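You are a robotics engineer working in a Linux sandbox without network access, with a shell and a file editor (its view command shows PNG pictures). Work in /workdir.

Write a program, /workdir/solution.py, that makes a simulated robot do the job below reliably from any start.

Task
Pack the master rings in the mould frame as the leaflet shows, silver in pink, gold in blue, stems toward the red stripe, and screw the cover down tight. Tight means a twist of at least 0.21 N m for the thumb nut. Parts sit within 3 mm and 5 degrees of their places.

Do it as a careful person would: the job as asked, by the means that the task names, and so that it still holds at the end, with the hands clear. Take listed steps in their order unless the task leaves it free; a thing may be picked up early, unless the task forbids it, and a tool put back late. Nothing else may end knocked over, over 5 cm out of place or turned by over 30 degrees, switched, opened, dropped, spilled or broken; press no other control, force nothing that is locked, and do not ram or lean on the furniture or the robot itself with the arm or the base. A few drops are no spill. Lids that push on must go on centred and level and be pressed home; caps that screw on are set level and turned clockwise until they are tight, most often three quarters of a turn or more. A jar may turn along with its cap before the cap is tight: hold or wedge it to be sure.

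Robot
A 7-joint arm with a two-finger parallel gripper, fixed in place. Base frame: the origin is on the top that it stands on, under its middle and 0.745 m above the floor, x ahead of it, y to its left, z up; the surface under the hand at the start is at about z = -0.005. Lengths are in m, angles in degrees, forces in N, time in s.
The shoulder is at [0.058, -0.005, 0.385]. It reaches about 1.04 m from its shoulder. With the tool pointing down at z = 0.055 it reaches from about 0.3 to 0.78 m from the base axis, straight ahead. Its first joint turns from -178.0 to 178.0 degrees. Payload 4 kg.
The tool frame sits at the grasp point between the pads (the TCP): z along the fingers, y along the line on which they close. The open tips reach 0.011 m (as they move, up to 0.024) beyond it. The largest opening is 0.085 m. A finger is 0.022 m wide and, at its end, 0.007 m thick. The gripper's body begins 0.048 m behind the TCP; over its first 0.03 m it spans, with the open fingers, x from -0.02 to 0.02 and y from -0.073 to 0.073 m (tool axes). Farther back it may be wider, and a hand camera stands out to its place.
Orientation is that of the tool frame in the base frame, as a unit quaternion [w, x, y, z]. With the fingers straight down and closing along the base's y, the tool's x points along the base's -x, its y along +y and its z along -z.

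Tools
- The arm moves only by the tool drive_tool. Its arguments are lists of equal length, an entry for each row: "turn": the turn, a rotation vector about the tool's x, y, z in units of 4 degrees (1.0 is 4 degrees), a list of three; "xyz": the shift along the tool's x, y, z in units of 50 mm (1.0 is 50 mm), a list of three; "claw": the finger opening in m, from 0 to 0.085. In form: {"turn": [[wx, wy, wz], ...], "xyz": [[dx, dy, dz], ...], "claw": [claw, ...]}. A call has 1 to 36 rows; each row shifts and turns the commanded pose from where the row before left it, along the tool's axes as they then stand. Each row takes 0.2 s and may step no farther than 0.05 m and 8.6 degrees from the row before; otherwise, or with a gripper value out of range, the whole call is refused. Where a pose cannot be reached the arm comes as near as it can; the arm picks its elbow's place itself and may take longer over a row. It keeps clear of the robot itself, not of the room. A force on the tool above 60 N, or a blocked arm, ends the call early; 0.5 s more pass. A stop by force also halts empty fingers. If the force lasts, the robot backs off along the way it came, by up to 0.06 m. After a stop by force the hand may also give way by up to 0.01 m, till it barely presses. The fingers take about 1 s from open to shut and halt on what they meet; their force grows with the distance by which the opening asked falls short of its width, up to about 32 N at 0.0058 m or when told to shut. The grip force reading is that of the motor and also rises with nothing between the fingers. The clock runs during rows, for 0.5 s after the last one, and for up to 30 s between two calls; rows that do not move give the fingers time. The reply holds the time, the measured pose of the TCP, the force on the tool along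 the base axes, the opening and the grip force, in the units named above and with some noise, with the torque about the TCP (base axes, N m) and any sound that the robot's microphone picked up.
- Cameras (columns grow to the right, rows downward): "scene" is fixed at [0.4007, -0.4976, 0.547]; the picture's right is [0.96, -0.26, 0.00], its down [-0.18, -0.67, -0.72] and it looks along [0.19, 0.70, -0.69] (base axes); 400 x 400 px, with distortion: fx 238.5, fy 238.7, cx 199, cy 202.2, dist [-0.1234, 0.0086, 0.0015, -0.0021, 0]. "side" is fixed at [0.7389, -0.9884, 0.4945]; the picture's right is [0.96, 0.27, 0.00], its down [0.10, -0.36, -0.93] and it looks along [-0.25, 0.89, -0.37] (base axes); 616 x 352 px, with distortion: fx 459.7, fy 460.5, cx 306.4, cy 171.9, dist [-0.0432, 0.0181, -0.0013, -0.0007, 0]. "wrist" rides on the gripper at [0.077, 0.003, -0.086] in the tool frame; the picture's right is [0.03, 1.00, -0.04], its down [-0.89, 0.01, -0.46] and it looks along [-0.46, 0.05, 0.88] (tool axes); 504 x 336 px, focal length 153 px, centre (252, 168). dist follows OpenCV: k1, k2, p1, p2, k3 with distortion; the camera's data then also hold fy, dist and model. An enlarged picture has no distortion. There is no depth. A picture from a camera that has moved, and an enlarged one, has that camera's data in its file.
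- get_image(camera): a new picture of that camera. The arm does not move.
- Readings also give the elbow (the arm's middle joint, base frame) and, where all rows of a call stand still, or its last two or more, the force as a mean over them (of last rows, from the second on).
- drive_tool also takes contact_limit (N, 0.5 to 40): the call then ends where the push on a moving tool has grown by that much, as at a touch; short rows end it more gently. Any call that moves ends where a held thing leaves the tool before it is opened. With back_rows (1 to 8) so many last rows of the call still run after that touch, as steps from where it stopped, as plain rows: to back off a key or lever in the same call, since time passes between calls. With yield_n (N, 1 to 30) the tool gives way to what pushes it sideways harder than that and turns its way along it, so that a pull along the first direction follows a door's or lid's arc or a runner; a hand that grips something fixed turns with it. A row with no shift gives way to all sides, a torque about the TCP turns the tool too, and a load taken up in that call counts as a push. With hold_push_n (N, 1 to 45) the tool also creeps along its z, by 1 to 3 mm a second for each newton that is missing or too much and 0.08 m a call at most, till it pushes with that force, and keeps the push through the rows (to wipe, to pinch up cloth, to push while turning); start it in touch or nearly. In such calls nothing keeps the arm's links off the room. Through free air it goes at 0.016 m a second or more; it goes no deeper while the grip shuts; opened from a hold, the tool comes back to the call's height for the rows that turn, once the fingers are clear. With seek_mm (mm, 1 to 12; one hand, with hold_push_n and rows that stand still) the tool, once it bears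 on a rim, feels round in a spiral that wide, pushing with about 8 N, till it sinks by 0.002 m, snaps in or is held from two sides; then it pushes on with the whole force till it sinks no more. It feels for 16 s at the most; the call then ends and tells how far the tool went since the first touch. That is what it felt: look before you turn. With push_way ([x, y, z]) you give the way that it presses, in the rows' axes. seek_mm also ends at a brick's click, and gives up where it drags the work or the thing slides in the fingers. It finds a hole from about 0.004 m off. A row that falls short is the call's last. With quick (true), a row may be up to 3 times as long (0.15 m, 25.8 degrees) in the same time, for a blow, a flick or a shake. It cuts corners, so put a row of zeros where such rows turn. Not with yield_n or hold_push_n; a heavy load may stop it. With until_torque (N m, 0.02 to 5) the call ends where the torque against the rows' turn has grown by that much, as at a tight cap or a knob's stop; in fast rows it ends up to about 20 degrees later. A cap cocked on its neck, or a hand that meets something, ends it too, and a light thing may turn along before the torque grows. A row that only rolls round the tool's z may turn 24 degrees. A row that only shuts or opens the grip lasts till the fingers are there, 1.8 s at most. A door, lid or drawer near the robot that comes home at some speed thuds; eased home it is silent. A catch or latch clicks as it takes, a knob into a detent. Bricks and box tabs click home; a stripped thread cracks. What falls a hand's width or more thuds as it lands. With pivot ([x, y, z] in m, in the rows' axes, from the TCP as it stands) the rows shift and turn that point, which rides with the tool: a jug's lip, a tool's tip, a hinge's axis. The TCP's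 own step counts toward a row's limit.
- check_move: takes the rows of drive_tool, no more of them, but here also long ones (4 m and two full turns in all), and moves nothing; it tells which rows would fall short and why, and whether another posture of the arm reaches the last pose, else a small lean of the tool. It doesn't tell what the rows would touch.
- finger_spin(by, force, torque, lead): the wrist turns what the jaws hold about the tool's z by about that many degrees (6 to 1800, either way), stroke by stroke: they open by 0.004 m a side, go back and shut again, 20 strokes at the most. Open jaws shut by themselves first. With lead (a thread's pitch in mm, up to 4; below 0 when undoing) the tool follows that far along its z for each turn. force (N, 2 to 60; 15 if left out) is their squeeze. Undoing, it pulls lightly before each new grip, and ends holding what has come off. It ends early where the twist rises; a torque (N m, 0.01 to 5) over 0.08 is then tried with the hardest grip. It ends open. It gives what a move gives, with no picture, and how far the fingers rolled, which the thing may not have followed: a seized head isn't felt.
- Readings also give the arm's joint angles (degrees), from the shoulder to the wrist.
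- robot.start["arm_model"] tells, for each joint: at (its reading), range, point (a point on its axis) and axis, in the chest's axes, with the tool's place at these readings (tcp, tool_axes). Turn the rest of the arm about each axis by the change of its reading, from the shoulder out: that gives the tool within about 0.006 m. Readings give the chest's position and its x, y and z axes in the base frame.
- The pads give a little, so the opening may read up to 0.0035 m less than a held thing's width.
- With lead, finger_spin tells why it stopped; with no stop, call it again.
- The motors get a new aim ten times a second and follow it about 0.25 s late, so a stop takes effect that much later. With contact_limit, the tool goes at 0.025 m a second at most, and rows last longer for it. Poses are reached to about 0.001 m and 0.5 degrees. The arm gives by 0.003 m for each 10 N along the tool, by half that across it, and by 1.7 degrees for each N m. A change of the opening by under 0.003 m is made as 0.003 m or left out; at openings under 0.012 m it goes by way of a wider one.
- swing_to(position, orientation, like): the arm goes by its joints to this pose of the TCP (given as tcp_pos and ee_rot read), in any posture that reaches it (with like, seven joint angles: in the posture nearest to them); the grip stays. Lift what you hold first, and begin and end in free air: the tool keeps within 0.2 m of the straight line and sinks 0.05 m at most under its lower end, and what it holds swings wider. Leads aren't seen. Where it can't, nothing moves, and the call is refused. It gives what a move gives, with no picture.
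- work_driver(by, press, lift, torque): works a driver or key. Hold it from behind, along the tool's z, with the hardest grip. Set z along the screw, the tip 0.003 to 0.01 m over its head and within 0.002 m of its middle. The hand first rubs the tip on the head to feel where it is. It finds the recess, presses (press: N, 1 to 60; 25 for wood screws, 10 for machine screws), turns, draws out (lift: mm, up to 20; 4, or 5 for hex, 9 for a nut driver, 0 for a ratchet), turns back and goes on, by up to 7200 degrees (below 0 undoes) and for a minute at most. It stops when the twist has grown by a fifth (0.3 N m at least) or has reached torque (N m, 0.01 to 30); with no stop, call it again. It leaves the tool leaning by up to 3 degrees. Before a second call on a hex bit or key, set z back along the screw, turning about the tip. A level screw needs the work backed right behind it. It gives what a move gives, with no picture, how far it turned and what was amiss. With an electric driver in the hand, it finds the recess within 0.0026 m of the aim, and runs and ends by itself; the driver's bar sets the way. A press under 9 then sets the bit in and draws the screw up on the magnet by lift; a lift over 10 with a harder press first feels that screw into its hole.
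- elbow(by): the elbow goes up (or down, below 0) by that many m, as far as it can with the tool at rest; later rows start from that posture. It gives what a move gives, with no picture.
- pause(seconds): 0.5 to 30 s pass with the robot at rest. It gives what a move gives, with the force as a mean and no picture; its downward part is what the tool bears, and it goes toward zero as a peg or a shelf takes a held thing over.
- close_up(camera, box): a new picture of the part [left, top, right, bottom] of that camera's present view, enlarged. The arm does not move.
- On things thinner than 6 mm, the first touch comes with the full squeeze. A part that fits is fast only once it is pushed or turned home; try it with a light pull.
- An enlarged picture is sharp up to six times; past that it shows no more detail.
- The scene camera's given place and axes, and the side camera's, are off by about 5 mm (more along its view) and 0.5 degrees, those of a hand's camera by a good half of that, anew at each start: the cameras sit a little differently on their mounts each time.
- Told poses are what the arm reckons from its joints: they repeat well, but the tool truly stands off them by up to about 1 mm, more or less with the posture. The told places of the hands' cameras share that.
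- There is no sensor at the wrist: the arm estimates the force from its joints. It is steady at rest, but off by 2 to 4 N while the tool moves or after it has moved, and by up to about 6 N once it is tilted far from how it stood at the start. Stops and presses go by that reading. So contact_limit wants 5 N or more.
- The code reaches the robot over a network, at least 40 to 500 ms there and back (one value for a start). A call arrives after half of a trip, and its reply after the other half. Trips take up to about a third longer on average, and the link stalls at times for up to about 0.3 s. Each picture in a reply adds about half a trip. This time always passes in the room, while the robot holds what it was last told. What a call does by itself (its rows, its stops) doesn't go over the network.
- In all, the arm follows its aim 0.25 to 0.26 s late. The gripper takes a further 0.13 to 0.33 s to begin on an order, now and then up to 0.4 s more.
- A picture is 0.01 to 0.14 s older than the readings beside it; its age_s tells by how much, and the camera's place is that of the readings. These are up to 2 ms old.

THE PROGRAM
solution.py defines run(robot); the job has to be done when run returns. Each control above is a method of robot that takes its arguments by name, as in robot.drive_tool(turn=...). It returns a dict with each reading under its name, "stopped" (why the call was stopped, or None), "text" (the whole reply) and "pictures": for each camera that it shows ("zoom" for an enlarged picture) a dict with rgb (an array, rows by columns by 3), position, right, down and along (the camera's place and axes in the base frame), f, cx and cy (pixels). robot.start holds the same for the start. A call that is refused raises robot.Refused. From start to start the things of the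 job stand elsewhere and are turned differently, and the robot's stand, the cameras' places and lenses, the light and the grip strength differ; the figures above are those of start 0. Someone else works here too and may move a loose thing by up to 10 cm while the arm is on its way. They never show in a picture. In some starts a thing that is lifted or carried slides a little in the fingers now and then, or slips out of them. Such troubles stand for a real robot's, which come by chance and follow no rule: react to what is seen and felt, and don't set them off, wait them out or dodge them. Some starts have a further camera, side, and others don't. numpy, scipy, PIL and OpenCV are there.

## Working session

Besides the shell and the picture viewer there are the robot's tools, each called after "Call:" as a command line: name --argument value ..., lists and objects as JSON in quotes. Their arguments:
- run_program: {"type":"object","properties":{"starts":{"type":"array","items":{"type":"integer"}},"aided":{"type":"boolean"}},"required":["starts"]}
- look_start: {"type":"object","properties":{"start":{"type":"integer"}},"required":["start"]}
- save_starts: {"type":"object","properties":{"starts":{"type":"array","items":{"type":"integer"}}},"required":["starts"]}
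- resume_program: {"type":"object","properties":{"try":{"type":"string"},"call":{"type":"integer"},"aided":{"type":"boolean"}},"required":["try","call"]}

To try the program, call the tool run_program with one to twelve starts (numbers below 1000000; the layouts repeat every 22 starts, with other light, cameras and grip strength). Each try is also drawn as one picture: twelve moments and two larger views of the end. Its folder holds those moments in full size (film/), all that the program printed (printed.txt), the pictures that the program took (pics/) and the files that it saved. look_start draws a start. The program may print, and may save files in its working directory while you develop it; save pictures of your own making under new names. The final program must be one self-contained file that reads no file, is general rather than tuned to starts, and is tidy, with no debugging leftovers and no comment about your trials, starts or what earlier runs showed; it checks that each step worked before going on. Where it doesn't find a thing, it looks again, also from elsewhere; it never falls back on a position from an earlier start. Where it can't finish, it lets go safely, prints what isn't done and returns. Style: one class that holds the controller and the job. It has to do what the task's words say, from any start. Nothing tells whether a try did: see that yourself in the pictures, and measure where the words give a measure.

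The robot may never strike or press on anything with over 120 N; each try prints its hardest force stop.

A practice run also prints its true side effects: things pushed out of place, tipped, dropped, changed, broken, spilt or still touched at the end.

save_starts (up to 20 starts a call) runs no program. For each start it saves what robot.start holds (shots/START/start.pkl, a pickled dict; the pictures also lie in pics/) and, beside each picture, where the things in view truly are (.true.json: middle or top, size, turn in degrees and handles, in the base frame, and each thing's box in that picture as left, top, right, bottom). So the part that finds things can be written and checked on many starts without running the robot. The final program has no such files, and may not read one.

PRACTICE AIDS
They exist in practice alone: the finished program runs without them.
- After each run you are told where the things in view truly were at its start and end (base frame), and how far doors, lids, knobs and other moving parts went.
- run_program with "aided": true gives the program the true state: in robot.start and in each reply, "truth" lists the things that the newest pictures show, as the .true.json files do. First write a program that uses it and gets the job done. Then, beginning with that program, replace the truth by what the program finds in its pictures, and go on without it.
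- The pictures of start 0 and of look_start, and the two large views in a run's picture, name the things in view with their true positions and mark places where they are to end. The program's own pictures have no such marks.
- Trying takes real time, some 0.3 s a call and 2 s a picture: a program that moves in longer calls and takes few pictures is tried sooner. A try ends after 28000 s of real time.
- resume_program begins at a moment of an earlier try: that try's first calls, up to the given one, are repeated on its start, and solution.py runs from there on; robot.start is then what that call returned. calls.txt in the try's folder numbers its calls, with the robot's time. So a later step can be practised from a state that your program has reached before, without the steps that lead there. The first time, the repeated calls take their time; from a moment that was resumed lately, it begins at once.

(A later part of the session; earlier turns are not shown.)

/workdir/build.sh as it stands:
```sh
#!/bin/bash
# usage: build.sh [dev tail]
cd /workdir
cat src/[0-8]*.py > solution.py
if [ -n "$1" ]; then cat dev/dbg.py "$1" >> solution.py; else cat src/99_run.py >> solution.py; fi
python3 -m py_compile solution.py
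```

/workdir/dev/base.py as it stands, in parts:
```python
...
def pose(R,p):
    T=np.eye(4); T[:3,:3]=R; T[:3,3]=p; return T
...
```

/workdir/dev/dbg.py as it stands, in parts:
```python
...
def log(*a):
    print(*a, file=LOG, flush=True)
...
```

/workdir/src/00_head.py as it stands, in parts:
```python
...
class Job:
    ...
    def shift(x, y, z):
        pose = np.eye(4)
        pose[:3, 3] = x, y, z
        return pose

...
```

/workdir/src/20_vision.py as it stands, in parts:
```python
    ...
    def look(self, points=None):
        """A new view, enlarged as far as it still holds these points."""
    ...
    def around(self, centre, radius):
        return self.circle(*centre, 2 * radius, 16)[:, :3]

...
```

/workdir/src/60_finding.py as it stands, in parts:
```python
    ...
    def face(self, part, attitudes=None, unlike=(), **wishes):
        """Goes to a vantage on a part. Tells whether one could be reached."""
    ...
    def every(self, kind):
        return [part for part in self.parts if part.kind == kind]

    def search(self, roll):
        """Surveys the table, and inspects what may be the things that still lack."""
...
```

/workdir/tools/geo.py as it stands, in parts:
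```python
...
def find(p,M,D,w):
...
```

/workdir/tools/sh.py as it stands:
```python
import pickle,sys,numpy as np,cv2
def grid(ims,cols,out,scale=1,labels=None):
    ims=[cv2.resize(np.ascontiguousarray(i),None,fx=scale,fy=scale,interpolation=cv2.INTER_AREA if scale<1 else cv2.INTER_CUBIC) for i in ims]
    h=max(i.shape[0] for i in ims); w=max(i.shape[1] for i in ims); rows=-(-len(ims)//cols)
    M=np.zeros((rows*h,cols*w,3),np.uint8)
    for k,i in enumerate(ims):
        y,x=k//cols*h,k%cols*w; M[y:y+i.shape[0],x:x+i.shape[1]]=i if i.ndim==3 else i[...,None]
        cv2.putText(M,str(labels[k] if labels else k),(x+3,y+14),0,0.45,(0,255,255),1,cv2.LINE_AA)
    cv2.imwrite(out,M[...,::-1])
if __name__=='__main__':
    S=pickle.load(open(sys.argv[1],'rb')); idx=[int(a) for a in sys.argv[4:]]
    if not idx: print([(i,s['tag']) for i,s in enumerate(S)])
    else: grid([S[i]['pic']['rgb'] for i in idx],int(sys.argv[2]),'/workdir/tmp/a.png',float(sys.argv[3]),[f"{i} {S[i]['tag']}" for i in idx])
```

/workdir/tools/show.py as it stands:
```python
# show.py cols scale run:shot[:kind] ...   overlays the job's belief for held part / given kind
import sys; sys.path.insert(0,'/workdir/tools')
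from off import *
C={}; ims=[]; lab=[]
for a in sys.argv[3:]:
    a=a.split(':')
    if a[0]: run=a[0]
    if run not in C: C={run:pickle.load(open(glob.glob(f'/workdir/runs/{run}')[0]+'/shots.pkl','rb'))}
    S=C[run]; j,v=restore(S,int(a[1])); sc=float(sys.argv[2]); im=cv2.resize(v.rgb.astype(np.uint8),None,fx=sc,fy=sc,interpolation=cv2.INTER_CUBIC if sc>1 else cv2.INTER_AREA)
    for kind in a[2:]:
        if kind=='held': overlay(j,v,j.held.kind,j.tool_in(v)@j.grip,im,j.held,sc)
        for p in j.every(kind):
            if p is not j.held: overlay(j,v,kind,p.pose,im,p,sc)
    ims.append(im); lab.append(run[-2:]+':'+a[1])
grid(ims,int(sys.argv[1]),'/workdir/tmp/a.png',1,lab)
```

View /workdir/tmp/a.png

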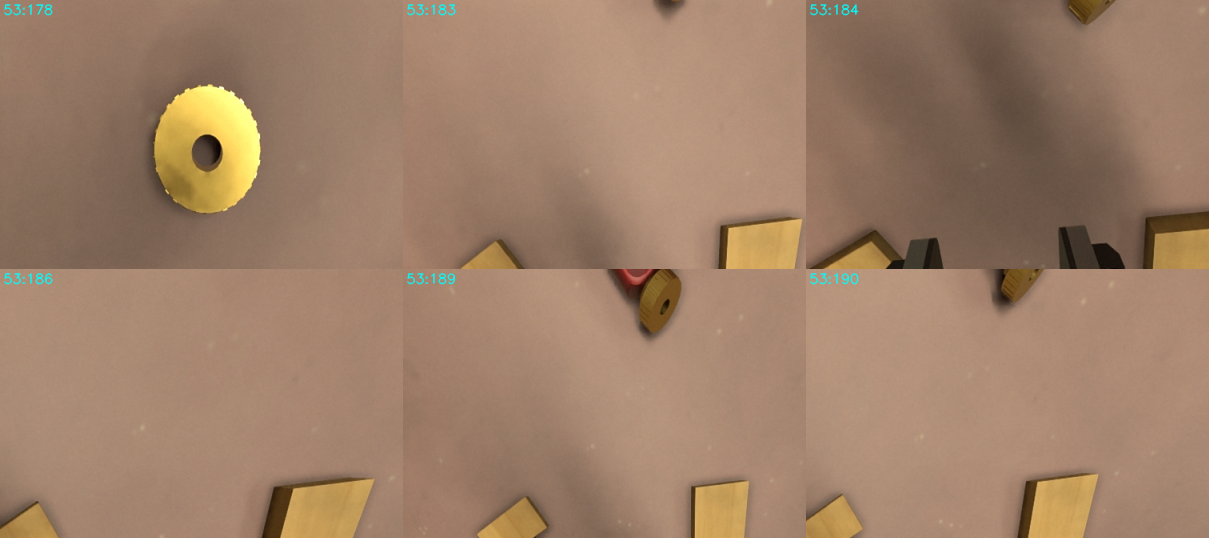

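```bash
cd /workdir && cat src/20_vision.py
```

```text
    # -------------------------------------------------------------- vision

    @staticmethod
    def camera_pose(picture):
        pose = np.eye(4)
        axes = np.column_stack([picture["right"], picture["down"], picture["along"]])
        pose[:3, :3] = Rotation.from_matrix(axes).as_matrix()
        pose[:3, 3] = picture["position"]
        return pose

    def develop(self, picture):
        """Turns a picture of the wrist camera into a view to measure in."""
        rgb = np.ascontiguousarray(picture["rgb"], np.uint8)
        tone = np.sqrt(cv2.GaussianBlur(rgb.astype(np.float32), (0, 0), 0.8) + 4.0)
        noise = np.median(norm(tone[:, 2:] - tone[:, :-2], axis=2)) / 2
        return SimpleNamespace(rgb=rgb, tone=tone, noise=max(noise, 0.04), f=picture["f"],
                               centre=np.array([picture["cx"], picture["cy"]]) - 0.5,
                               size=np.array(rgb.shape[1::-1]), gap=self.gap,
                               told=self.camera_pose(picture))

    def look(self, points=None):
        """A new view, enlarged as far as it still holds these points."""
        if points is None:
            return self.develop(self.robot.get_image(camera="wrist")["pictures"]["wrist"])
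        size = self.lens.size
        pixels = np.clip(self.project(self.foresee(self.tool), points), 0, size)
        low, high = pixels.min(axis=0), pixels.max(axis=0)
        half = size / 2 * max(((high - low) / size).max(), 1 / 6)
        middle = np.clip((low + high) / 2, half, size - half)
        box = [int(round(side)) for side in np.r_[middle - half, middle + half]]
        return self.develop(self.robot.close_up(camera="wrist", box=box)["pictures"]["zoom"])

    def foresee(self, tool):
        """What the camera would cover with the tool at a pose."""
        return SimpleNamespace(**{**vars(self.lens), "told": tool @ self.mount, "gap": self.gap})

    def around(self, centre, radius):
        return self.circle(*centre, 2 * radius, 16)[:, :3]

    def eye(self, view):
        return view.told @ self.correction

    def tool_in(self, view):
        return view.told @ inv(self.mount)

    def project(self, view, points, eye=None):
        local = self.apply(inv(self.eye(view) if eye is None else eye), points)
        return local[..., :2] / np.maximum(local[..., 2:], 1e-3) * view.f + view.centre

    def homography(self, view, corner, height, pitch):
        """Maps the cells of a level grid to a view's pixels."""
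        grid = np.array([[pitch, 0, corner[0]], [0, pitch, corner[1]], [0, 0, height], [0, 0, 1]])
        lens = np.array([[view.f, 0, view.centre[0]], [0, view.f, view.centre[1]], [0, 0, 1]])
        return lens @ inv(self.eye(view))[:3] @ grid

    def blockers(self, view, part=None):
        """The boxes that may stand between the camera and a part."""
        tool = self.tool_in(view)
        boxes = [self.box(tool, *span) for span in self.hand_spans(view.gap)[:12]]
        if self.held is not None and self.held is not part:
            boxes += self.boxes(self.held.kind, tool @ self.grip)
        return boxes + self.scenery([part, *self.every("bed")])

    def visible(self, view, points, boxes):
        pixels = self.project(view, points)
        seen = np.all((pixels > 3) & (pixels < view.size - 4), axis=1)
        eye = self.eye(view)[:3, 3]
        end = 1 - 2 * MM / norm(points - eye, axis=1)
        for inverse, half in boxes:
            start = self.apply(inverse, eye)
            ray = self.apply(inverse, points) - start + 1e-12
            near = (-np.sign(ray) * (half + 0.7 * MM) - start) / ray
            far = (np.sign(ray) * (half + 0.7 * MM) - start) / ray
            seen &= np.maximum(near.max(axis=1), 0) >= np.minimum(far.min(axis=1), end)
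        return seen

    @staticmethod
    def sample(image, pixels):
        pixels = pixels.astype(np.float32)
        return cv2.remap(image, pixels[..., 0], pixels[..., 1], cv2.INTER_LINEAR,
                         borderMode=cv2.BORDER_REPLICATE)

    def detail(self, view, pose):
        """How many pixels a millimetre covers at a pose."""
        return MM * view.f / max(0.05, self.apply(inv(self.eye(view)), pose[:3, 3])[2])

    def ridges(self, view, pixels, normal, width):
        """How much rows of pixels stand out from what lies to both sides of them."""
        width = max(width, 2.0)
        tone = cv2.GaussianBlur(view.tone, (0, 0), width / 4)
        first, second = (self.sample(tone, pixels) - self.sample(tone, pixels + s * normal[:, None])
                         for s in (width, -width))
        lighter = (first + second).max(axis=2) > 0
        return np.sqrt(np.maximum(0, (first * second).sum(axis=2))) * np.where(lighter, 0.7, 0.15)

    def match_edges(self, view, kind, pose, boxes, reach):
        """Pairs each visible edge sample with the likeliest edge within reach pixels."""
        groups = self.edges(kind, self.apply(inv(pose), self.eye(view)[:3, 3]) / self.unit)
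        model = np.vstack(groups)
        points = self.apply(pose, model[:, :3] * self.unit)
        pixels = self.project(view, points)
        tangent = self.project(view, points + 1e-4 * model[:, 3:] @ pose[:3, :3].T) - pixels
        tangent /= norm(tangent, axis=1, keepdims=True) + 1e-12
        normal = tangent[:, ::-1] * (-1, 1)
        steps = np.arange(-reach - 1, reach + 1.01, 0.5)
        across = pixels[:, None] + steps[:, None] * normal[:, None]
        left, middle, right = (self.sample(view.tone, across + s * tangent[:, None])
                               for s in (-1, 0, 1))
        if kind == "ring":
            slope = self.ridges(view, across[:, 1:-1], normal, 1.8 * self.detail(view, pose))
        else:
            profile = (left + middle + right) / 3
            slope = norm(profile[:, 2:] - profile[:, :-2], axis=2)
        askew = norm(right - left, axis=2)[:, 2:-2] / 2
        before, here, after = slope[:, :-2], slope[:, 1:-1], slope[:, 2:]
        peak = (here >= before) & (here > after) & (here > 2.2 * view.noise) & (here > 1.7 * askew)
        offset = steps[2:-2] + 0.25 * (before - after) / np.minimum(before - 2 * here + after, -1e-6)
        offset = np.where(peak, offset, 1e3)
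        rank = np.sqrt(here) * np.exp(-(offset / reach) ** 2)
        rows, best = np.arange(len(model)), rank.argmax(axis=1)
        seen = self.visible(view, points, boxes)
        return SimpleNamespace(
            model=model[:, :3], normal=normal, seen=seen, miss=np.abs(offset).min(axis=1),
            target=pixels + offset[rows, best][:, None] * normal,
            weight=seen * peak[rows, best] * np.minimum(1, here[rows, best] / (8 * view.noise)),
            group=np.repeat(np.arange(len(groups)), [len(group) for group in groups]))

    def fit(self, sightings, kind, freedom, part=None, reaches=(4, 3, 2, 2), pose=None,
            pivot=None, calibrate=False):
        """Moves a part's model onto its edges in some views, and returns its pose.

        sightings are pairs of a view and the pose that the part seems to have in it.
        freedom holds the expected shifts (mm) and turns (degrees) from pose, along the
        axes of pivot. With calibrate, the scale and the camera's mounting are fitted too.
        """
        views = [view for view, _ in sightings]
        pose = sightings[-1][1] if pose is None else pose
        pivot = pose if pivot is None else pivot
        inner, unit, correction = inv(pivot) @ pose, self.unit, self.correction
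        spread = np.r_[freedom, np.multiply((0.05, 4, 4, 4, 0.5, 0.5, 0.5), calibrate)]
        spread[5] *= kind not in ROUND
        free = np.flatnonzero(spread)
        boxes = [self.blockers(view, part) for view in views]

        def unpack(state):
            return (pivot @ self.motion(state[:6]) @ inner, unit * (1 + state[6]),
                    correction @ self.motion(state[7:]))

        def misses(state, matches):
            place, scale, mounting = unpack(state)
            return np.concatenate([
                ((self.project(view, self.apply(place, match.model * scale), view.told @ mounting)
                  - match.target) * match.normal).sum(axis=1)
                for view, match in zip(views, matches)])

        def improve(state, matches, tolerance):
            trust = np.concatenate([match.weight for match in matches])
            error = misses(state, matches)
            slopes = np.column_stack([
                (misses(state + 1e-3 * spread * (np.arange(13) == i), matches) - error) / 1e-3
                for i in free])
            for _ in range(4):
                weighted = slopes.T * trust / (1 + (error / tolerance) ** 2)
                step = -np.linalg.solve(weighted @ slopes + np.eye(len(free)),
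                                        weighted @ error + state[free] / spread[free])
                state[free] += step * spread[free]
                error = error + slopes @ step

        found = np.zeros(13)
        if len(views) > 1:
            own = [self.match_edges(view, kind, seeming, blocking, 2)
                   for (view, seeming), blocking in zip(sightings, boxes)]
            for pixels in (100, 10, 2):
                improve(found, own, pixels)
        for reach in reaches:
            pose, self.unit, self.correction = unpack(found)
            improve(found, [self.match_edges(view, kind, pose, blocking, reach)
                            for view, blocking in zip(views, boxes)], 0.3 * reach)
        pose, self.unit, self.correction = unpack(found)
        return pose

    def support(self, view, kind, pose, part=None):
        """For each group of a part's edges: the share found in the view, or nan if hidden."""
        match = self.match_edges(view, kind, pose, self.blockers(view, part), 3)
        found = match.miss < np.clip(0.5 * self.detail(view, pose), 1.0, 2.5)
        shares = []
        for index in range(match.group.max() + 1):
            group = match.group == index
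            seen = match.seen & group
            shares.append(found[seen].mean() if seen.sum() > 0.25 * group.sum() else np.nan)
        return np.array(shares)

    def colour(self, view, pose, points):
        pixels = self.project(view, self.apply(pose, np.asarray(points)[:, :3] * self.unit))
        return self.sample(view.rgb, pixels[None])[0] + 1.0

    def tint(self, view, kind, pose):
        """The log ratios red to green and blue to green of a rubber part or a ring."""
        if kind == "ring":
            points = np.vstack([self.line((0, -14, -2), (0, -36, -2), 30),
                                self.circle(0, 0, 0, 19.7, 50)])
            colours = self.colour(view, pose, points)
            colours = colours[np.argsort(colours.sum(axis=1))[20:]]
        else:
            colours = self.colour(view, pose, self.rectangle(0, 0, 34, 58, 4))
        return np.median(np.log(colours[:, (0, 2)] / colours[:, 1:2]), axis=0)

    def rubber_colour(self, view, pose):
        red, blue = self.tint(view, "pad", pose)
        if blue - red > 0.25:
            return "blue"
        return "pink" if red > 0.2 and blue + red / 2 > -0.18 else None

    def likeness(self, view, kind, pose, part=None):
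        """How well a view shows a part of this kind at this pose, from 0 to 1."""
        shares = self.support(view, kind, pose, part)
        if kind == "base":
            shares = shares[:2]
        if np.isnan(shares).sum() * 2 > len(shares) or (part is None and np.isnan(shares).any()):
            return 0.0
        score = (np.nanmean(shares) + np.nanmin(shares)) / 2
        if kind == "pin":
            score = 0.6 * np.nan_to_num(shares[0]) ** 2 + 0.4 * score
        if kind == "cover" and np.nan_to_num(self.support(view, "frame", pose, part)[2:]).mean() > 0.5:
            return 0.0
        if kind == "pad":
            recess = [np.nan_to_num(self.support(view, "bed", pose @ self.turn(Z, yaw), part)[1:]).mean()
                      for yaw in (0, 180)]
            if max(recess) > 0.5 or self.rubber_colour(view, pose) is None:
                return 0.0
        if kind == "base" and part is None:
            stripe, plate = (np.median(self.colour(view, pose, self.line((-80, y, 0), (80, y, 0), 30)),
                                       axis=0) for y in (-54.3, -20))
            if stripe[0] / stripe[1] < 1.4 * plate[0] / plate[1]:
                return 0.0
        return score

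    def templates(self, kind, pitch, cells):
        """The spectra of a part's top edges at all its turns, as doubled-angle fields."""
        model = np.vstack(self.edges(kind, 1e4 * Z))
        model = model[(np.abs(model[:, 2]) < 4) & (np.abs(model[:, 5]) < 0.1)]
        points, along = model[:, :2] @ (1, 1j), model[:, 3:5] @ (1, 1j)
        if kind == "ring":
            points, along = np.r_[points + 1.1j * along, points - 1.1j * along], np.tile(along, 2)
        points, field = points * self.unit / pitch, along ** 2 / len(along)
        span = 0 if kind in ROUND else 360 if kind in (*KEYED, "base") else 180
        count = max(1, int(np.radians(span) * np.abs(points).max() / 2.5))
        for yaw in np.arange(count) * span / count:
            spin = np.exp(1j * np.radians(yaw))
            image = np.zeros((cells, cells), np.complex64)
            at = np.round(points * spin)
            np.add.at(image, (at.imag.astype(int), at.real.astype(int)), -field * spin ** 2)
            yield yaw, np.conj(fft.fft2(image))

    def detect(self, view, kind, centre, radius, part=None, most=3):
        """Finds parts of a kind whose top is near the height of centre, within radius of it.

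        Returns (likeness, pose) pairs, the best first.
        """
        fine = norm(self.eye(view)[:3, 3] - centre) / view.f < 0.8 * MM and radius < 0.17
        pitch = {"pin": 0.4, "ring": 0.7 if fine else 1.0, "nut": 1.0, "bed": 1.5,
                 "pad": 1.5, "base": 2.0 if part else 3.0}.get(kind, 2.0) * MM
        cells = fft.next_fast_len(int(2 * (radius + self.extent(kind)) / pitch))
        corner = np.asarray(centre[:2]) - pitch * cells / 2
        mapping = self.homography(view, corner, centre[2], pitch)
        flags = cv2.INTER_LINEAR | cv2.WARP_INVERSE_MAP
        shrink = pitch * view.f / norm(self.eye(view)[:3, 3] - centre)
        tone = cv2.GaussianBlur(view.tone, (0, 0), max(0.1, 0.5 * shrink))
        flat = cv2.warpPerspective(tone, mapping, (cells, cells), flags=flags,
                                   borderValue=(np.nan,) * 3)
        down, across = np.nan_to_num(np.gradient(flat, axis=(0, 1)))
        field = ((across + 1j * down) ** 2).sum(axis=2)
        power = cv2.GaussianBlur(np.abs(field), (0, 0), 1.5)
        field /= (np.abs(field) + power) / 2 + (3 * view.noise) ** 2
        spectrum = fft.fft2(ndimage.gaussian_filter(field, 0.7).astype(np.complex64))
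        best, yaws = np.zeros((2, cells, cells), np.float32)
        for yaw, template in self.templates(kind, pitch, cells):
            score = fft.ifft2(spectrum * template).real
            yaws[score > best] = yaw
            best = np.maximum(best, score)
        apart = 2 * int(0.4 * min(SIZE[kind][:2]) * self.unit / pitch) + 1
        rows, columns = np.nonzero((best == ndimage.maximum_filter(best, apart)) & (best > 0.25))
        inside = np.hypot(rows - cells / 2, columns - cells / 2) * pitch <= radius
        rows, columns = rows[inside], columns[inside]
        found = []
        for i in np.argsort(-best[rows, columns])[:most]:
            x, y = corner + pitch * np.array([columns[i], rows[i]])
            pose = self.shift(x, y, centre[2]) @ self.turn(Z, yaws[rows[i], columns[i]])
            rise = 15 if kind == "base" else 3
            if kind in ("pin", "ring") or (part and part.seat is not None):
                rise = 0
            pose = self.fit([(view, pose)], kind, (9, 9, rise, 0, 0, 9), part,
                            (max(3, round(2 * shrink)), 3, 2))
            found.append((self.likeness(view, kind, pose, part), pose))
        return sorted(found, key=lambda hit: -hit[0])
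```

```bash
cd /workdir && cat > tools/slips.py <<'E'
import glob,re,sys
for f in sorted(glob.glob('/workdir/runs/*/log.txt')):
    if len(sys.argv)>1 and not any(a in f for a in sys.argv[1:]): continue
    L=open(f).read().splitlines()
    for i,l in enumerate(L):
        m=re.search(r'TROUBLE the (.*) slipped',l)
        if m:
            k=m.group(1); prev=L[i-1]
            pos=re.search(r'\[([-\d. ]+)\] q',prev)
            t=next((x for x in L[i:] if re.search(r'DBG (sight|measure) (lying )?'+k,x) and 'TRUE' in x),'')
            fa=next((x for x in L[i:] if re.search(r'DBG find_again (lying )?'+k,x)),'')
            print(f.split('/')[-2],prev.split()[0],k,pos and ' '.join(pos.group(1).split()),'|',re.sub(r' +',' ',fa[15:60].split('cpu')[0]),'|',re.sub(r' +',' ',t[t.find('tilt'):].split('cpu')[0]))
E
python3 tools/slips.py; grep -c . /dev/null; for k in pin frame bed ring pad cover nut; do echo -n "$k "; cat runs/0{1[5-9],2[0-2],31}*/log.txt 2>/dev/null | grep -c "choose_hold $k"; done
```

```text
021_start45 #473 bed 324.3 -133.3 47. | bed True [ 314.6 -122.1 17.9] -139.4  | tilt 0/0 
021_start45 #1942 nut 279.2 -152.7 85.6 | nut True [ 277.2 -152.6 6.7] 179.9  | tilt 0/0 
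021_start49 #492 bed 311.3 -163.5 51.2 | bed True [ 305.3 -151.3 24.9] -156.0  | tilt 0/0 
021_start50 #437 bed 409.7 -76.7 51.3 | bed False [417.4 -89.9 9.2] -151.8  | tilt 0/0 
021_start51 #358 frame 293.1 208.5 105.8 | frame True [289.5 199.9 19.1] 43.2  | tilt 8/0 
021_start51 #397 frame 287.6 201. 102.1 | frame True [293.9 197.9 19.8] 44.9  | tilt 4/0 
022_start44 #472 bed 271.4 205.5 59. | bed True [262. 193.1 5.4] -42.5  | tilt 0/0 
022_start44 #514 bed 328.8 166.2 122.6 | bed True [306.7 133.7 6. ] -16.2  | tilt 0/0 
022_start44 #948 ring 335.9 -4.7 138.6 | ring True [342.2 16.8 -0.2] 177.1  | tilt 180/0 
022_start44 #1431 pad 270.3 206.1 54.2 | pad True [262.4 192.8 -0.2] 150.1  | tilt 0/0 
022_start50 #487 frame 385.2 -104.4 70.4 | frame True [ 391.6 -102.8 28.4] -153.1  | tilt 0/0 
022_start50 #545 bed 407.9 -76.5 51.9 | bed True [418. -88.8 23.5] -152.4  | tilt 0/3 
022_start50 #605 bed 305.2 387.1 62.4 | bed True [302.7 398. 9. ] -160.4  | tilt 0/0 
022_start50 #653 bed 371.6 262.8 118.5 | bed True [312. 331.9 9.1] -125.5  | tilt 0/0 
022_start50 #1145 ring 424.7 -102.6 49. | ring True [421.3 -99.1 21.1] -151.5  | tilt 0/12 
022_start51 #400 bed 419.7 178. 72.1 | bed True [433. 174. 26.1] -100.3  | tilt 25/25 
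022_start53 #429 bed 493.6 261.7 261.9 | bed True [420.4 225.5 26.2] 126.4  | tilt 36/0 
022_start53 #630 ring 480.3 -139.6 51.6 | ring True [ 487.8 -140.8 28. ] -30.3  | tilt 0/18 
031_start45 #418 bed 352.6 -67. 47.9 | bed True [363. -79. 25.9] -139.9  | tilt 15/15 
031_start46 #421 bed 440.1 -260.7 119.1 | bed True [ 438.3 -276.7 42.3] 128.2  | tilt 21/21 
031_start48 #357 frame 294.5 -12.3 56.2 | frame True [294.7 -8.5 15.1] 6.4  | tilt 0/0 
031_start48 #461 bed 542.4 -73.1 51. | bed True [531.3 -82.4 25.2] -48.4  | tilt 0/4 
031_start52 #374 frame 223.4 80.1 57.3 | frame True [218.6 83.7 12.6] 46.8  | tilt 0/0 
031_start52 #526 bed 512.5 226.7 114.8 | bed True [505. 283.9 13.4] -121.5  | tilt 0/0 
031_start52 #865 cover 747.2 125.3 63.8 | cover True [747.7 126.2 -0.6] 73.7  | tilt 0/0 
031_start53 #933 nut 590.6 -209. 100.3 | nut False [ 588.8 -209.1 85.2] 0.0  | tilt 68/0 
0
pin 44
frame 30
bed 62
ring 47
pad 40
cover 20
nut 31
```

```bash
cd /workdir && cat src/40_paths.py src/50_survey.py; cat tools/resume.py; cat tools/off.py
```

```text
    # --------------------------------------------------------------- paths

    @staticmethod
    def cheapest(options, extra, limit=np.inf):
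        """Of (cost, option) pairs, the option whose cost and extra cost add up to the least."""
        chosen = None
        for cost, option in sorted(options, key=lambda pair: pair[0]):
            if cost >= limit:
                break
            cost += extra(option)
            if cost < limit:
                limit, chosen = cost, option
        return chosen

    @staticmethod
    def shell(low, high, pitch):
        """Points all over the faces of a box."""
        ticks = [np.linspace(a, b, int(abs(b - a) / pitch) + 2) for a, b in zip(low, high)]
        points = np.stack(np.meshgrid(*ticks), axis=-1).reshape(-1, 3)
        return points[np.any((points == low) | (points == high), axis=1)]

    def skin(self, gap):
        """Points on the hand in the tool frame, and the margin that each needs."""
        key = round(gap, 3)
        if key not in self.skins:
            spans = self.hand_spans(key)
            ends = np.vstack([self.shell(*span, 6 * MM) for span in spans[:8]])
            body = np.vstack([self.shell(*span, 20 * MM) for span in spans[8:]])
            self.skins[key] = np.vstack([ends, body]), np.repeat([0, 4 * MM], [len(ends), len(body)])
        return self.skins[key]

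    def load(self):
        """Points on the held part in the tool frame."""
        boxes = self.boxes(self.held.kind, self.grip) if self.held else []
        return np.vstack([np.zeros((0, 3))] + [
            self.apply(inv(inverse), self.shell(-half, half, 12 * MM))
            for inverse, half in boxes])

    def distances(self, points, boxes):
        """How far each point is from the nearest box, as far as that is little."""
        least = np.full(len(points), np.inf)
        for inverse, half in boxes:
            beyond = np.abs(self.apply(inverse, points)) - half
            least = np.minimum(least, np.maximum(np.maximum(*beyond.T[:2]), beyond[:, 2]))
        return least

    def room(self, points):
        """How far each point is from the tall things in the room."""
        return ndimage.map_coordinates(self.field, ((points - CORNER) / CELL - 0.5).T, order=1,
                                       mode="nearest")

    def risk(self, tool, gap, boxes, load=(), margin=3 * MM):
        """A cost for coming near things: 0 when well clear, and 10 at a touch."""
        points, margins = self.skin(gap)
        points = self.apply(tool, np.vstack([points, *load]))
        margins = np.pad(margins, (0, len(points) - len(margins)))
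        near = (np.minimum(self.distances(points, boxes), points[:, 2] - self.table) - margins).min()
        far = self.room(points).min()
        closeness = np.clip(1 - near / margin, 0, 2)
        return 10 * (closeness ** 2 * max(1, closeness) + 2 * max(0, 1 - far / 0.05) ** 3)

    def strain(self, tool):
        """A cost for a posture near the arm's limits or near tall things."""
        joints = self.posture(tool)
        if joints is None:
            return np.inf
        span = norm(self.wrist(tool))
        forearm = np.linspace(*self.chain(joints)[1][[3, 5]], 12)
        return (max(0, span - 0.7, 0.28 - span) / 0.015 + max(0, abs(joints[6]) - 135) / 10
                + max(0, abs(joints[5]) - 100, -joints[1]) / 5
                + 10 * max(0, 2 - self.room(forearm).min() / 0.05) ** 2)

    def way_up(self, pose, height, boxes, load):
        """Waypoints from a pose to where the hand and its load are this high over the table."""
        lowest = self.apply(pose, np.vstack([self.skin(self.gap)[0], load]))[:, 2].min()
        options = []
        for distance, heading in [(0, 0), *itertools.product((0.04, 0.08, 0.12), range(0, 360, 30))]:
            aside = self.shift(*self.turn(Z, heading)[:3, 0] * distance) @ pose
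            top = self.above(aside, max(0, self.table + height - lowest))
            wrist = self.wrist(top)
            reach = np.sqrt(max(0.09, (FARTHEST - 2 * MM) ** 2 - wrist[2] ** 2))
            top[:2, 3] -= wrist[:2] * max(0, 1 - reach / norm(wrist[:2]))
            options.append((100 * distance, (aside, top)))

        def danger(way):
            if any(self.posture(stop) is None for stop in way if not np.allclose(stop, pose)):
                return np.inf
            return sum(self.risk(tool, self.gap, boxes, [load], 8 * MM)
                       for tool in self.between(pose, way[0], 0.02) + self.between(*way, 0.02))

        return self.cheapest(options, danger)

    def travel(self, goal):
        if not self.try_travel(goal):
            raise self.Trouble("there is no clear way")

    def try_travel(self, goal):
        """Goes to a pose in free air by the lowest clear way. Tells whether there was one."""
        boxes, load = self.scenery(), self.load()

        def danger(tools):
            return max(self.risk(tool, self.gap, boxes, [load], 8 * MM) for tool in tools)

        allowed = danger([self.tool, goal]) + 0.2
        distance, angle = self.difference(self.tool, goal)
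        straight = self.between(self.tool, goal, 0.015)
        if (distance < 0.25 and angle < 12 and danger(straight) < allowed
                and all(np.isfinite(self.strain(tool)) for tool in straight)):
            self.arrive(goal, self.move(goal))
            return True
        routes = []
        for height in np.arange(0.075, 0.45, 0.04):
            out, back = (self.way_up(pose, height, boxes, load) for pose in (self.tool, goal))
            if out is None or back is None:
                continue
            start, end = self.posture(out[1]), self.posture(back[1])
            if end is None:
                continue
            start = self.joints if start is None else start
            arms = [self.chain(joints) for joints in np.linspace(start, end, 50)]
            forearms = np.vstack([np.linspace(*points[[3, 5]], 12) for _, points, _ in arms])
            cost = danger([arm[0] for arm in arms]) + max(0, 0.1 - self.room(forearms).min()) * 100
            routes.append((cost, out, end, back))
            if cost < 0.05:
                break
        if not routes or min(route[0] for route in routes) > allowed + 2:
            return False
        _, out, end, back = min(routes, key=lambda route: route[0])
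        self.arrive(goal, self.follow(self.between(self.tool, out[0]) + self.between(*out))
                    or self.swing(end)
                    or self.follow(self.between(self.tool, back[0]) + self.between(back[0], goal)))
        return True

    def arrive(self, goal, stopped):
        distance, angle = self.difference(self.tool, goal)
        if stopped or distance > 8 * MM or angle > 3:
            raise self.Trouble(f"the hand did not arrive ({stopped or 'it fell short'})")

    # -------------------------------------------------------------- survey

    def rise(self):
        """Takes the hand straight up and in, over whatever may stand on the table."""
        up = self.above(self.tool, max(0, 0.44 - self.tool[2, 3]))
        wrist = self.wrist(up) * (1, 1, 0)
        near = self.shift(*wrist * (0.37 / norm(wrist) - 1)) @ up
        self.follow(self.between(self.tool, up) + self.between(up, near))
        self.lookout(self.bearing(wrist), 0.42, 0.56, 0, 0)

    def lookout(self, heading, radius, height, tilt, roll):
        """Takes the camera to a point of an arc high above the table."""
        pose = (self.shift(*self.polar(heading, radius, height)) @ self.attitude(heading, tilt, roll)
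                @ self.shift(*-self.mount[:3, 3]))
        joints = self.posture(pose)
        self.arrive(pose, self.move(pose) if joints is None else self.swing(joints))

    def polar(self, heading, radius, height):
        return SHOULDER * (1, 1, 0) + self.apply(self.turn(Z, heading), (radius, 0, height))

    def sweep(self, headings, tilt, distance, roll=0):
        """Looks from the arc over a band of the table. Returns wide and enlarged views."""
        wide, close = [], []
        for index, heading in enumerate(headings):
            self.lookout(heading, *((0.48, 0.56), (0.45, 0.53))[index % 2], tilt, roll)
            wide.append(self.look())
            for toward in (heading, 1.45 * heading) if abs(heading) > 45 else (heading,):
                close.append(self.look(self.around(self.polar(toward, distance, 0), 0.22)))
        return wide, close

    def surface_points(self, views, tilt):
        """For each view, the points in space on which its neighbours agree."""
        lens, (width, height) = views[0], views[0].size
        pixels = np.dstack(np.meshgrid(np.arange(width), np.arange(height))).reshape(-1, 2)
        rays = np.column_stack([(pixels - lens.centre) / lens.f, np.ones(len(pixels))])
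        free = self.visible(lens, self.apply(self.eye(lens), 0.2 * rays), self.blockers(lens))
        free = ndimage.binary_erosion(free.reshape(height, width), iterations=5)
        matrix = np.array([[lens.f, 0, lens.centre[0]], [0, lens.f, lens.centre[1]], [0, 0, 1]])
        greys = [view.tone.mean(axis=2) for view in views]
        details = [(grey - cv2.GaussianBlur(grey, (0, 0), 3)) * free for grey in greys]
        nearness = np.arange(0.9, 4.5, 0.035)
        for index, (view, detail) in enumerate(zip(views, details)):
            eye = self.eye(view)
            normal = self.attitude(self.bearing(eye[:3, 3] - SHOULDER), tilt, 0)[:3, 2] @ eye[:3, :3]
            power = cv2.blur(detail ** 2, (7, 7)) + np.float32(0.6 * view.noise) ** 2
            scores = np.zeros((len(nearness), height, width), np.float32)
            for other in sorted(range(len(views)), key=lambda other: abs(other - index))[1:5]:
                step = inv(self.eye(views[other])) @ eye
                for score, near in zip(scores, nearness):
                    mapping = step[:3, :3] + np.outer(step[:3, 3], normal) * near
                    seen = cv2.warpPerspective(
                        details[other], matrix @ mapping @ inv(matrix), (width, height),
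                        flags=cv2.INTER_LINEAR | cv2.WARP_INVERSE_MAP)
                    score += np.maximum(0, 2 * cv2.blur(seen * detail, (7, 7))
                                        / (power + cv2.blur(seen ** 2, (7, 7)))) ** 2
            best, top = scores.argmax(axis=0), scores.max(axis=0)
            for level, score in enumerate(scores):
                score[np.abs(best - level) < 7] = 0
            slope = np.hypot(*np.gradient(greys[index]))
            sure = ((top > 1.4) & (scores.max(axis=0) < 0.7 * top)
                    & (slope > 0.6 * ndimage.maximum_filter(slope, 11))
                    & (slope > view.noise)).ravel()
            depths = 1 / (nearness[best.ravel()[sure]] * (rays[sure] @ normal))
            yield self.apply(eye, rays[sure] * depths[:, None])

    def relief(self, sweeps):
        """The height of what the sweeps show over each cell of the grid, or -1 for nothing."""
        votes, hit = np.zeros(CELLS, np.uint8), np.zeros(CELLS, bool)
        bounds = np.column_stack([CORNER, CORNER + CELL * np.array(CELLS)])
        for points in itertools.chain(*(self.surface_points(*sweep) for sweep in sweeps)):
            counts = np.histogramdd(points, CELLS, bounds)[0]
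            hit |= counts > 0
            votes += ndimage.uniform_filter(counts, 3) * 27 > 2.5
        levels = CORNER[2] + CELL * (np.arange(CELLS[2]) + 0.5)
        return np.where(hit & (votes > 1), levels, -1.0).max(axis=2)

    @staticmethod
    def grid():
        """The middles of the cells of the room's plan."""
        return CORNER[:2] + CELL * (np.moveaxis(np.indices(CELLS[:2]), 0, -1) + 0.5)

    def footprint(self, boxes):
        """How far each cell of the room's plan lies outside the boxes, seen from above."""
        least = np.full(CELLS[:2], np.inf)
        for inverse, half in boxes:
            level = np.full(CELLS[:2], inv(inverse)[2, 3])
            beyond = np.abs(self.apply(inverse, np.dstack([self.grid(), level]))) - half
            least = np.minimum(least, norm(np.maximum(beyond, 0), axis=2))
        return least

    def map_room(self, height):
        """Works out the distance to all that is over this high and is not the job's own."""
        stand, *_ = boxes = self.scenery()
        own = (self.footprint(boxes) < 0.025) & (self.heights < self.table + 0.075)
        self.heights[own | (self.footprint([stand]) < 0.05)] = -1
        seen = self.heights > -1
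        outline = cv2.convexHull(np.argwhere(seen.T).astype(np.int32))
        inside = ndimage.maximum_filter(cv2.fillConvexPoly(seen.astype(np.uint8), outline, 1), 3)
        nearest = tuple(ndimage.distance_transform_edt(~seen, return_indices=True)[1])
        # A bare wall shows no depth: expect one behind the outermost raised things.
        wall = ((inside == 0) & (ndimage.maximum_filter(self.heights, 7)[nearest] > 0.03)
                & (norm(self.grid() - SHOULDER[:2], axis=2) > 0.57))
        tall = np.where(self.heights > self.table + height, self.heights, -1)
        tall = np.where(wall, 1.0, ndimage.grey_closing(tall, 3))
        levels = CORNER[2] + CELL * np.arange(CELLS[2])
        self.field = ndimage.distance_transform_edt(tall[..., None] < levels, CELL)

    def survey(self, roll):
        """Looks over the whole table. Returns the wide views by sweeps, and enlarged views."""
        self.rise()
        near, near_close = self.sweep(np.linspace(68, -65, 10), 0, 0.33, roll)
        far, far_close = self.sweep(np.linspace(-65, 68, 14), 36, 0.73, roll)
        return [(near, 0), (far, 36)], near_close + far_close

    def level(self, kind):
        """The height at which the top of a waiting part is expected."""
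        return self.table + RAISED.get(kind, SIZE[kind][2]) * self.unit

    def candidates(self, kind, views, height):
        """The poses at which views seem to show a kind of part, the likeliest first."""
        hits = []
        for view in views:
            middle = np.linalg.solve(self.homography(view, (0, 0), height, 1), [*view.size / 2, 1])
            hits += self.detect(view, kind, np.r_[middle[:2] / middle[2], height], 0.3, most=4)
        groups = []
        for score, pose in sorted(hits, key=lambda hit: -hit[0]):
            if score < 0.5 or self.room(pose[None, :3, 3])[0] < 0.008:
                continue
            for scores, first in groups:
                if self.difference(first, pose)[0] < 0.015 + 0.2 * self.extent(kind):
                    scores.append(score)
                    break
            else:
                groups.append(([score], pose))
        groups.sort(key=lambda group: -np.dot((group[0] + [0.4, 0.4])[:3], (2, 1, 1)))
        return [pose for _, pose in groups if norm(pose[:2, 3] - SHOULDER[:2]) < 1.0]

# usage: resume.py try call body.py   (body.py defines body(j))
import sys,pickle,zlib,base64,os,subprocess,re,numpy as np
t,n,body=sys.argv[1],int(sys.argv[2]),sys.argv[3]; d='/workdir/runs/'+t
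if os.path.exists(d+'/states.pkl'):
    P=pickle.load(open(d+'/states.pkl','rb')); start,H,state=P['start'],P['heights'],P['states'][n]
else:
    S=pickle.load(open(d+'/shots.pkl','rb')); start,H=S[0]['start'],S[0]['heights']
    k=max(int(m[2]) for m in re.finditer(r'#(\d+) shot (\d+)',open(d+'/log.txt').read()) if int(m[1])<=n); state=S[k]['state']
start=dict(start); w=dict(start['pictures']['wrist']); w['rgb']=np.zeros_like(w['rgb']); start['pictures']={'wrist':w}
blob=base64.b64encode(zlib.compress(pickle.dumps(dict(start=start,heights=H,state=state,n=n)))).decode()
open('/workdir/tmp/tail.py','w').write(open(body).read()+f"\nBLOB = '{blob}'\ndef run(robot):\n    guarded(*resumed(robot, BLOB), body)\n")
subprocess.run(['/workdir/build.sh','tmp/tail.py'])
import sys,glob,pickle,time; sys.path.insert(0,'/workdir/tools')
import numpy as np, cv2
from sh import grid
np.set_printoptions(suppress=True,precision=3,linewidth=180)
ns={}; exec(compile(''.join(open(f).read() for f in sorted(glob.glob('/workdir/src/[0-8]*.py'))),'sol','exec'),ns); globals().update({k:v for k,v in ns.items() if not k.startswith('__')})
def blank(S):
    return Job(SimpleNamespace(start=S[0]['start']))
def restore(S,k):
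    j=blank(S); vars(j).update(pickle.loads(S[k]['state'])); j.tool=S[k]['T']; j.joints=S[k]['q']; return j,dev(j,S[k])
def mapim(H,T,sc=2):
    im=cv2.applyColorMap(((H+.04)*700).clip(0,255).astype(np.uint8),cv2.COLORMAP_JET)[...,::-1].copy(); im[H<-.5]=255
    im=cv2.resize(im[::-1,::-1],None,fx=sc,fy=sc,interpolation=cv2.INTER_NEAREST)
    Q=lambda x,y:(int((1.2-y)*100*sc*16),int((1.3-x)*100*sc*16))
    for t in T:
        a=np.radians(t['yaw']); R=np.array([[np.cos(a),-np.sin(a)],[np.sin(a),np.cos(a)]])
        cv2.polylines(im,[np.array([Q(*(np.array(t['centre'][:2])+R@(np.array(t['size'][:2])/2*s))) for s in ((1,1),(1,-1),(-1,-1),(-1,1))])],True,(0,0,0),1,cv2.LINE_AA,4)
    return im
def dev(j,s):
    j.gap=s['gap']; return j.develop(s['pic'])
def overlay(j,v,kind,pose,im=None,part=None,sc=1):
    if im is None: im=cv2.resize(v.rgb.astype(np.uint8),None,fx=sc,fy=sc,interpolation=cv2.INTER_CUBIC)
    m=j.match_edges(v,kind,pose,j.blockers(v,part),3)
    for u,s,d in zip(j.project(v,j.apply(pose,m.model*j.unit)),m.seen,m.miss):
        if abs(u).max()<2000: cv2.circle(im,tuple((((u+.5)*sc-.5)*16).astype(int)),9,((0,255,0) if d<1.3 else (255,0,0)) if s else (0,0,255),-1,cv2.LINE_AA,4)
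    return im
NAME={'base':'mould clamp base','frame':'double mould frame','cover':'cover plate','bed':'rubber bed','pad':'rubber pad','ring':'master ring','pin':'guide pin','nut':'thumb nut','block':'pin block'}
def truths(S):
    out=[]
    for t in S[0]['start']['truth']+[t for s in S for t in s['truth']]:
        if not any(o['name']==t['name'] and np.allclose(o['centre'],t['centre'],atol=.004) for o in out): out.append(t)
    return out
def txy(t):
    c=np.array(t['centre'][:2])
    if t['name']=='master ring': a=np.radians(t['yaw']); c=c+np.array([-np.sin(a),np.cos(a)])*t['size'][1]*.279
    return c
```

```bash
cd /workdir && cat > tmp/body.py <<'E'
def body(j):
    nut = [p for p in j.every('nut') if p.seat is None][0]
    nut.pose = j.shift(0.580, -0.286, 0.012)
    tools = []
    for k in range(6):
        j.face(nut, None, tools, distance=0.16, spread=0.9); tools.append(j.tool)
        j.look(j.around(nut.pose[:3, 3], 0.035))
    print([t for t in j.robot.truth if t['name'] in ('thumb nut', 'scrap tray')], j.table, j.unit)
E
python3 tools/resume.py 031_start53 935 tmp/body.py
```

```text
(no output)
```

Call:
resume_program --try "031_start53" --call 935 --aided true

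```text
start 53: the program ran to its end; ended at 1632 s after 38 calls; force stops 0; side effects: none; picture: runs/032_start53/film.png
truly, at the start (base frame, m): mould clamp base middle [0.325, 0.03, 0.022], turned -38.0 degrees; double mould frame middle [0.226, 0.25, 0.005], turned -12.0 degrees; cover plate middle [0.295, -0.161, 0.009], turned -46.0 degrees; guide pin middle [0.432, -0.072, 0.019], turned 51.0 degrees; rubber bed middle [0.324, 0.498, 0.002], turned -166.0 degrees; master ring middle [0.406, 0.096, 0.02], turned -52.0 degrees; rubber pad middle [0.014, 0.313, 0.01], turned -27.0 degrees; guide pin middle [0.448, -0.106, 0.019], turned 26.0 degrees; rubber bed middle [0.174, -0.069, 0.002], turned 48.0 degrees; master ring middle [0.37, 0.151, 0.02], turned -57.0 degrees; rubber pad middle [0.646, -0.112, 0.01], turned -39.0 degrees; thumb nut middle [0.579, -0.035, 0.003], turned -21.0 degrees; thumb nut middle [0.589, -0.209, 0.003], turned -45.0 degrees; pin block middle [0.458, -0.128, 0.004], turned -66.0 degrees; wooden block middle [0.646, -0.112, 0.002], turned -39.0 degrees; scrap tray middle [0.624, -0.363, 0.008], turned -31.0 degrees
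truly, at the end (base frame, m): mould clamp base middle [0.325, 0.03, 0.022], turned -38.0 degrees; double mould frame middle [0.326, 0.03, 0.018], turned -38.0 degrees; cover plate middle [0.326, 0.03, 0.04], turned -38.0 degrees; guide pin middle [0.348, 0.058, 0.021], turned 57.0 degrees; rubber bed middle [0.302, 0.049, 0.015], turned -38.0 degrees; master ring middle [0.301, 0.048, 0.017], turned -38.0 degrees; rubber pad middle [0.303, 0.049, 0.024], turned -38.0 degrees; guide pin middle [0.304, 0.002, 0.021], turned 29.0 degrees; rubber bed middle [0.351, 0.012, 0.015], turned -38.0 degrees; master ring middle [0.35, 0.01, 0.017], turned -39.0 degrees; rubber pad middle [0.35, 0.012, 0.024], turned 142.0 degrees; thumb nut middle [0.384, -0.015, 0.039], turned -42.0 degrees; thumb nut middle [0.58, -0.286, 0.01], turned -95.0 degrees; scrap tray middle [0.626, -0.368, 0.008], turned -31.0 degrees; pin block middle [0.458, -0.128, 0.004], turned -66.0 degrees; wooden block middle [0.646, -0.113, 0.002], turned -39.0 degrees
[{'name': 'thumb nut', 'centre': [0.384, -0.015, 0.039], 'size': [0.028, 0.028, 0.014], 'yaw': -42.0, 'tilt': 0, 'foot_top_z': [0.032, 0.046]}, {'name': 'thumb nut', 'centre': [0.58, -0.286, 0.01], 'size': [0.028, 0.028, 0.014], 'yaw': -95.0, 'tilt': 68, 'foot_top_z': [-0.011, 0.031]}, {'name': 'scrap tray', 'centre': [0.626, -0.368, 0.008], 'size': [0.142, 0.116, 0.024], 'yaw': -31.0, 'tilt': 0, 'foot_top_z': [-0.004, 0.02]}] -0.003592752154743242 0.0009763655503648646
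real 37 cpu 2 MB 212
```

```bash
cd /workdir && python3 tools/show.py 3 0.8 032_start53:0 :1 :2 :3 :4 :5
```

```text
(no output)
```

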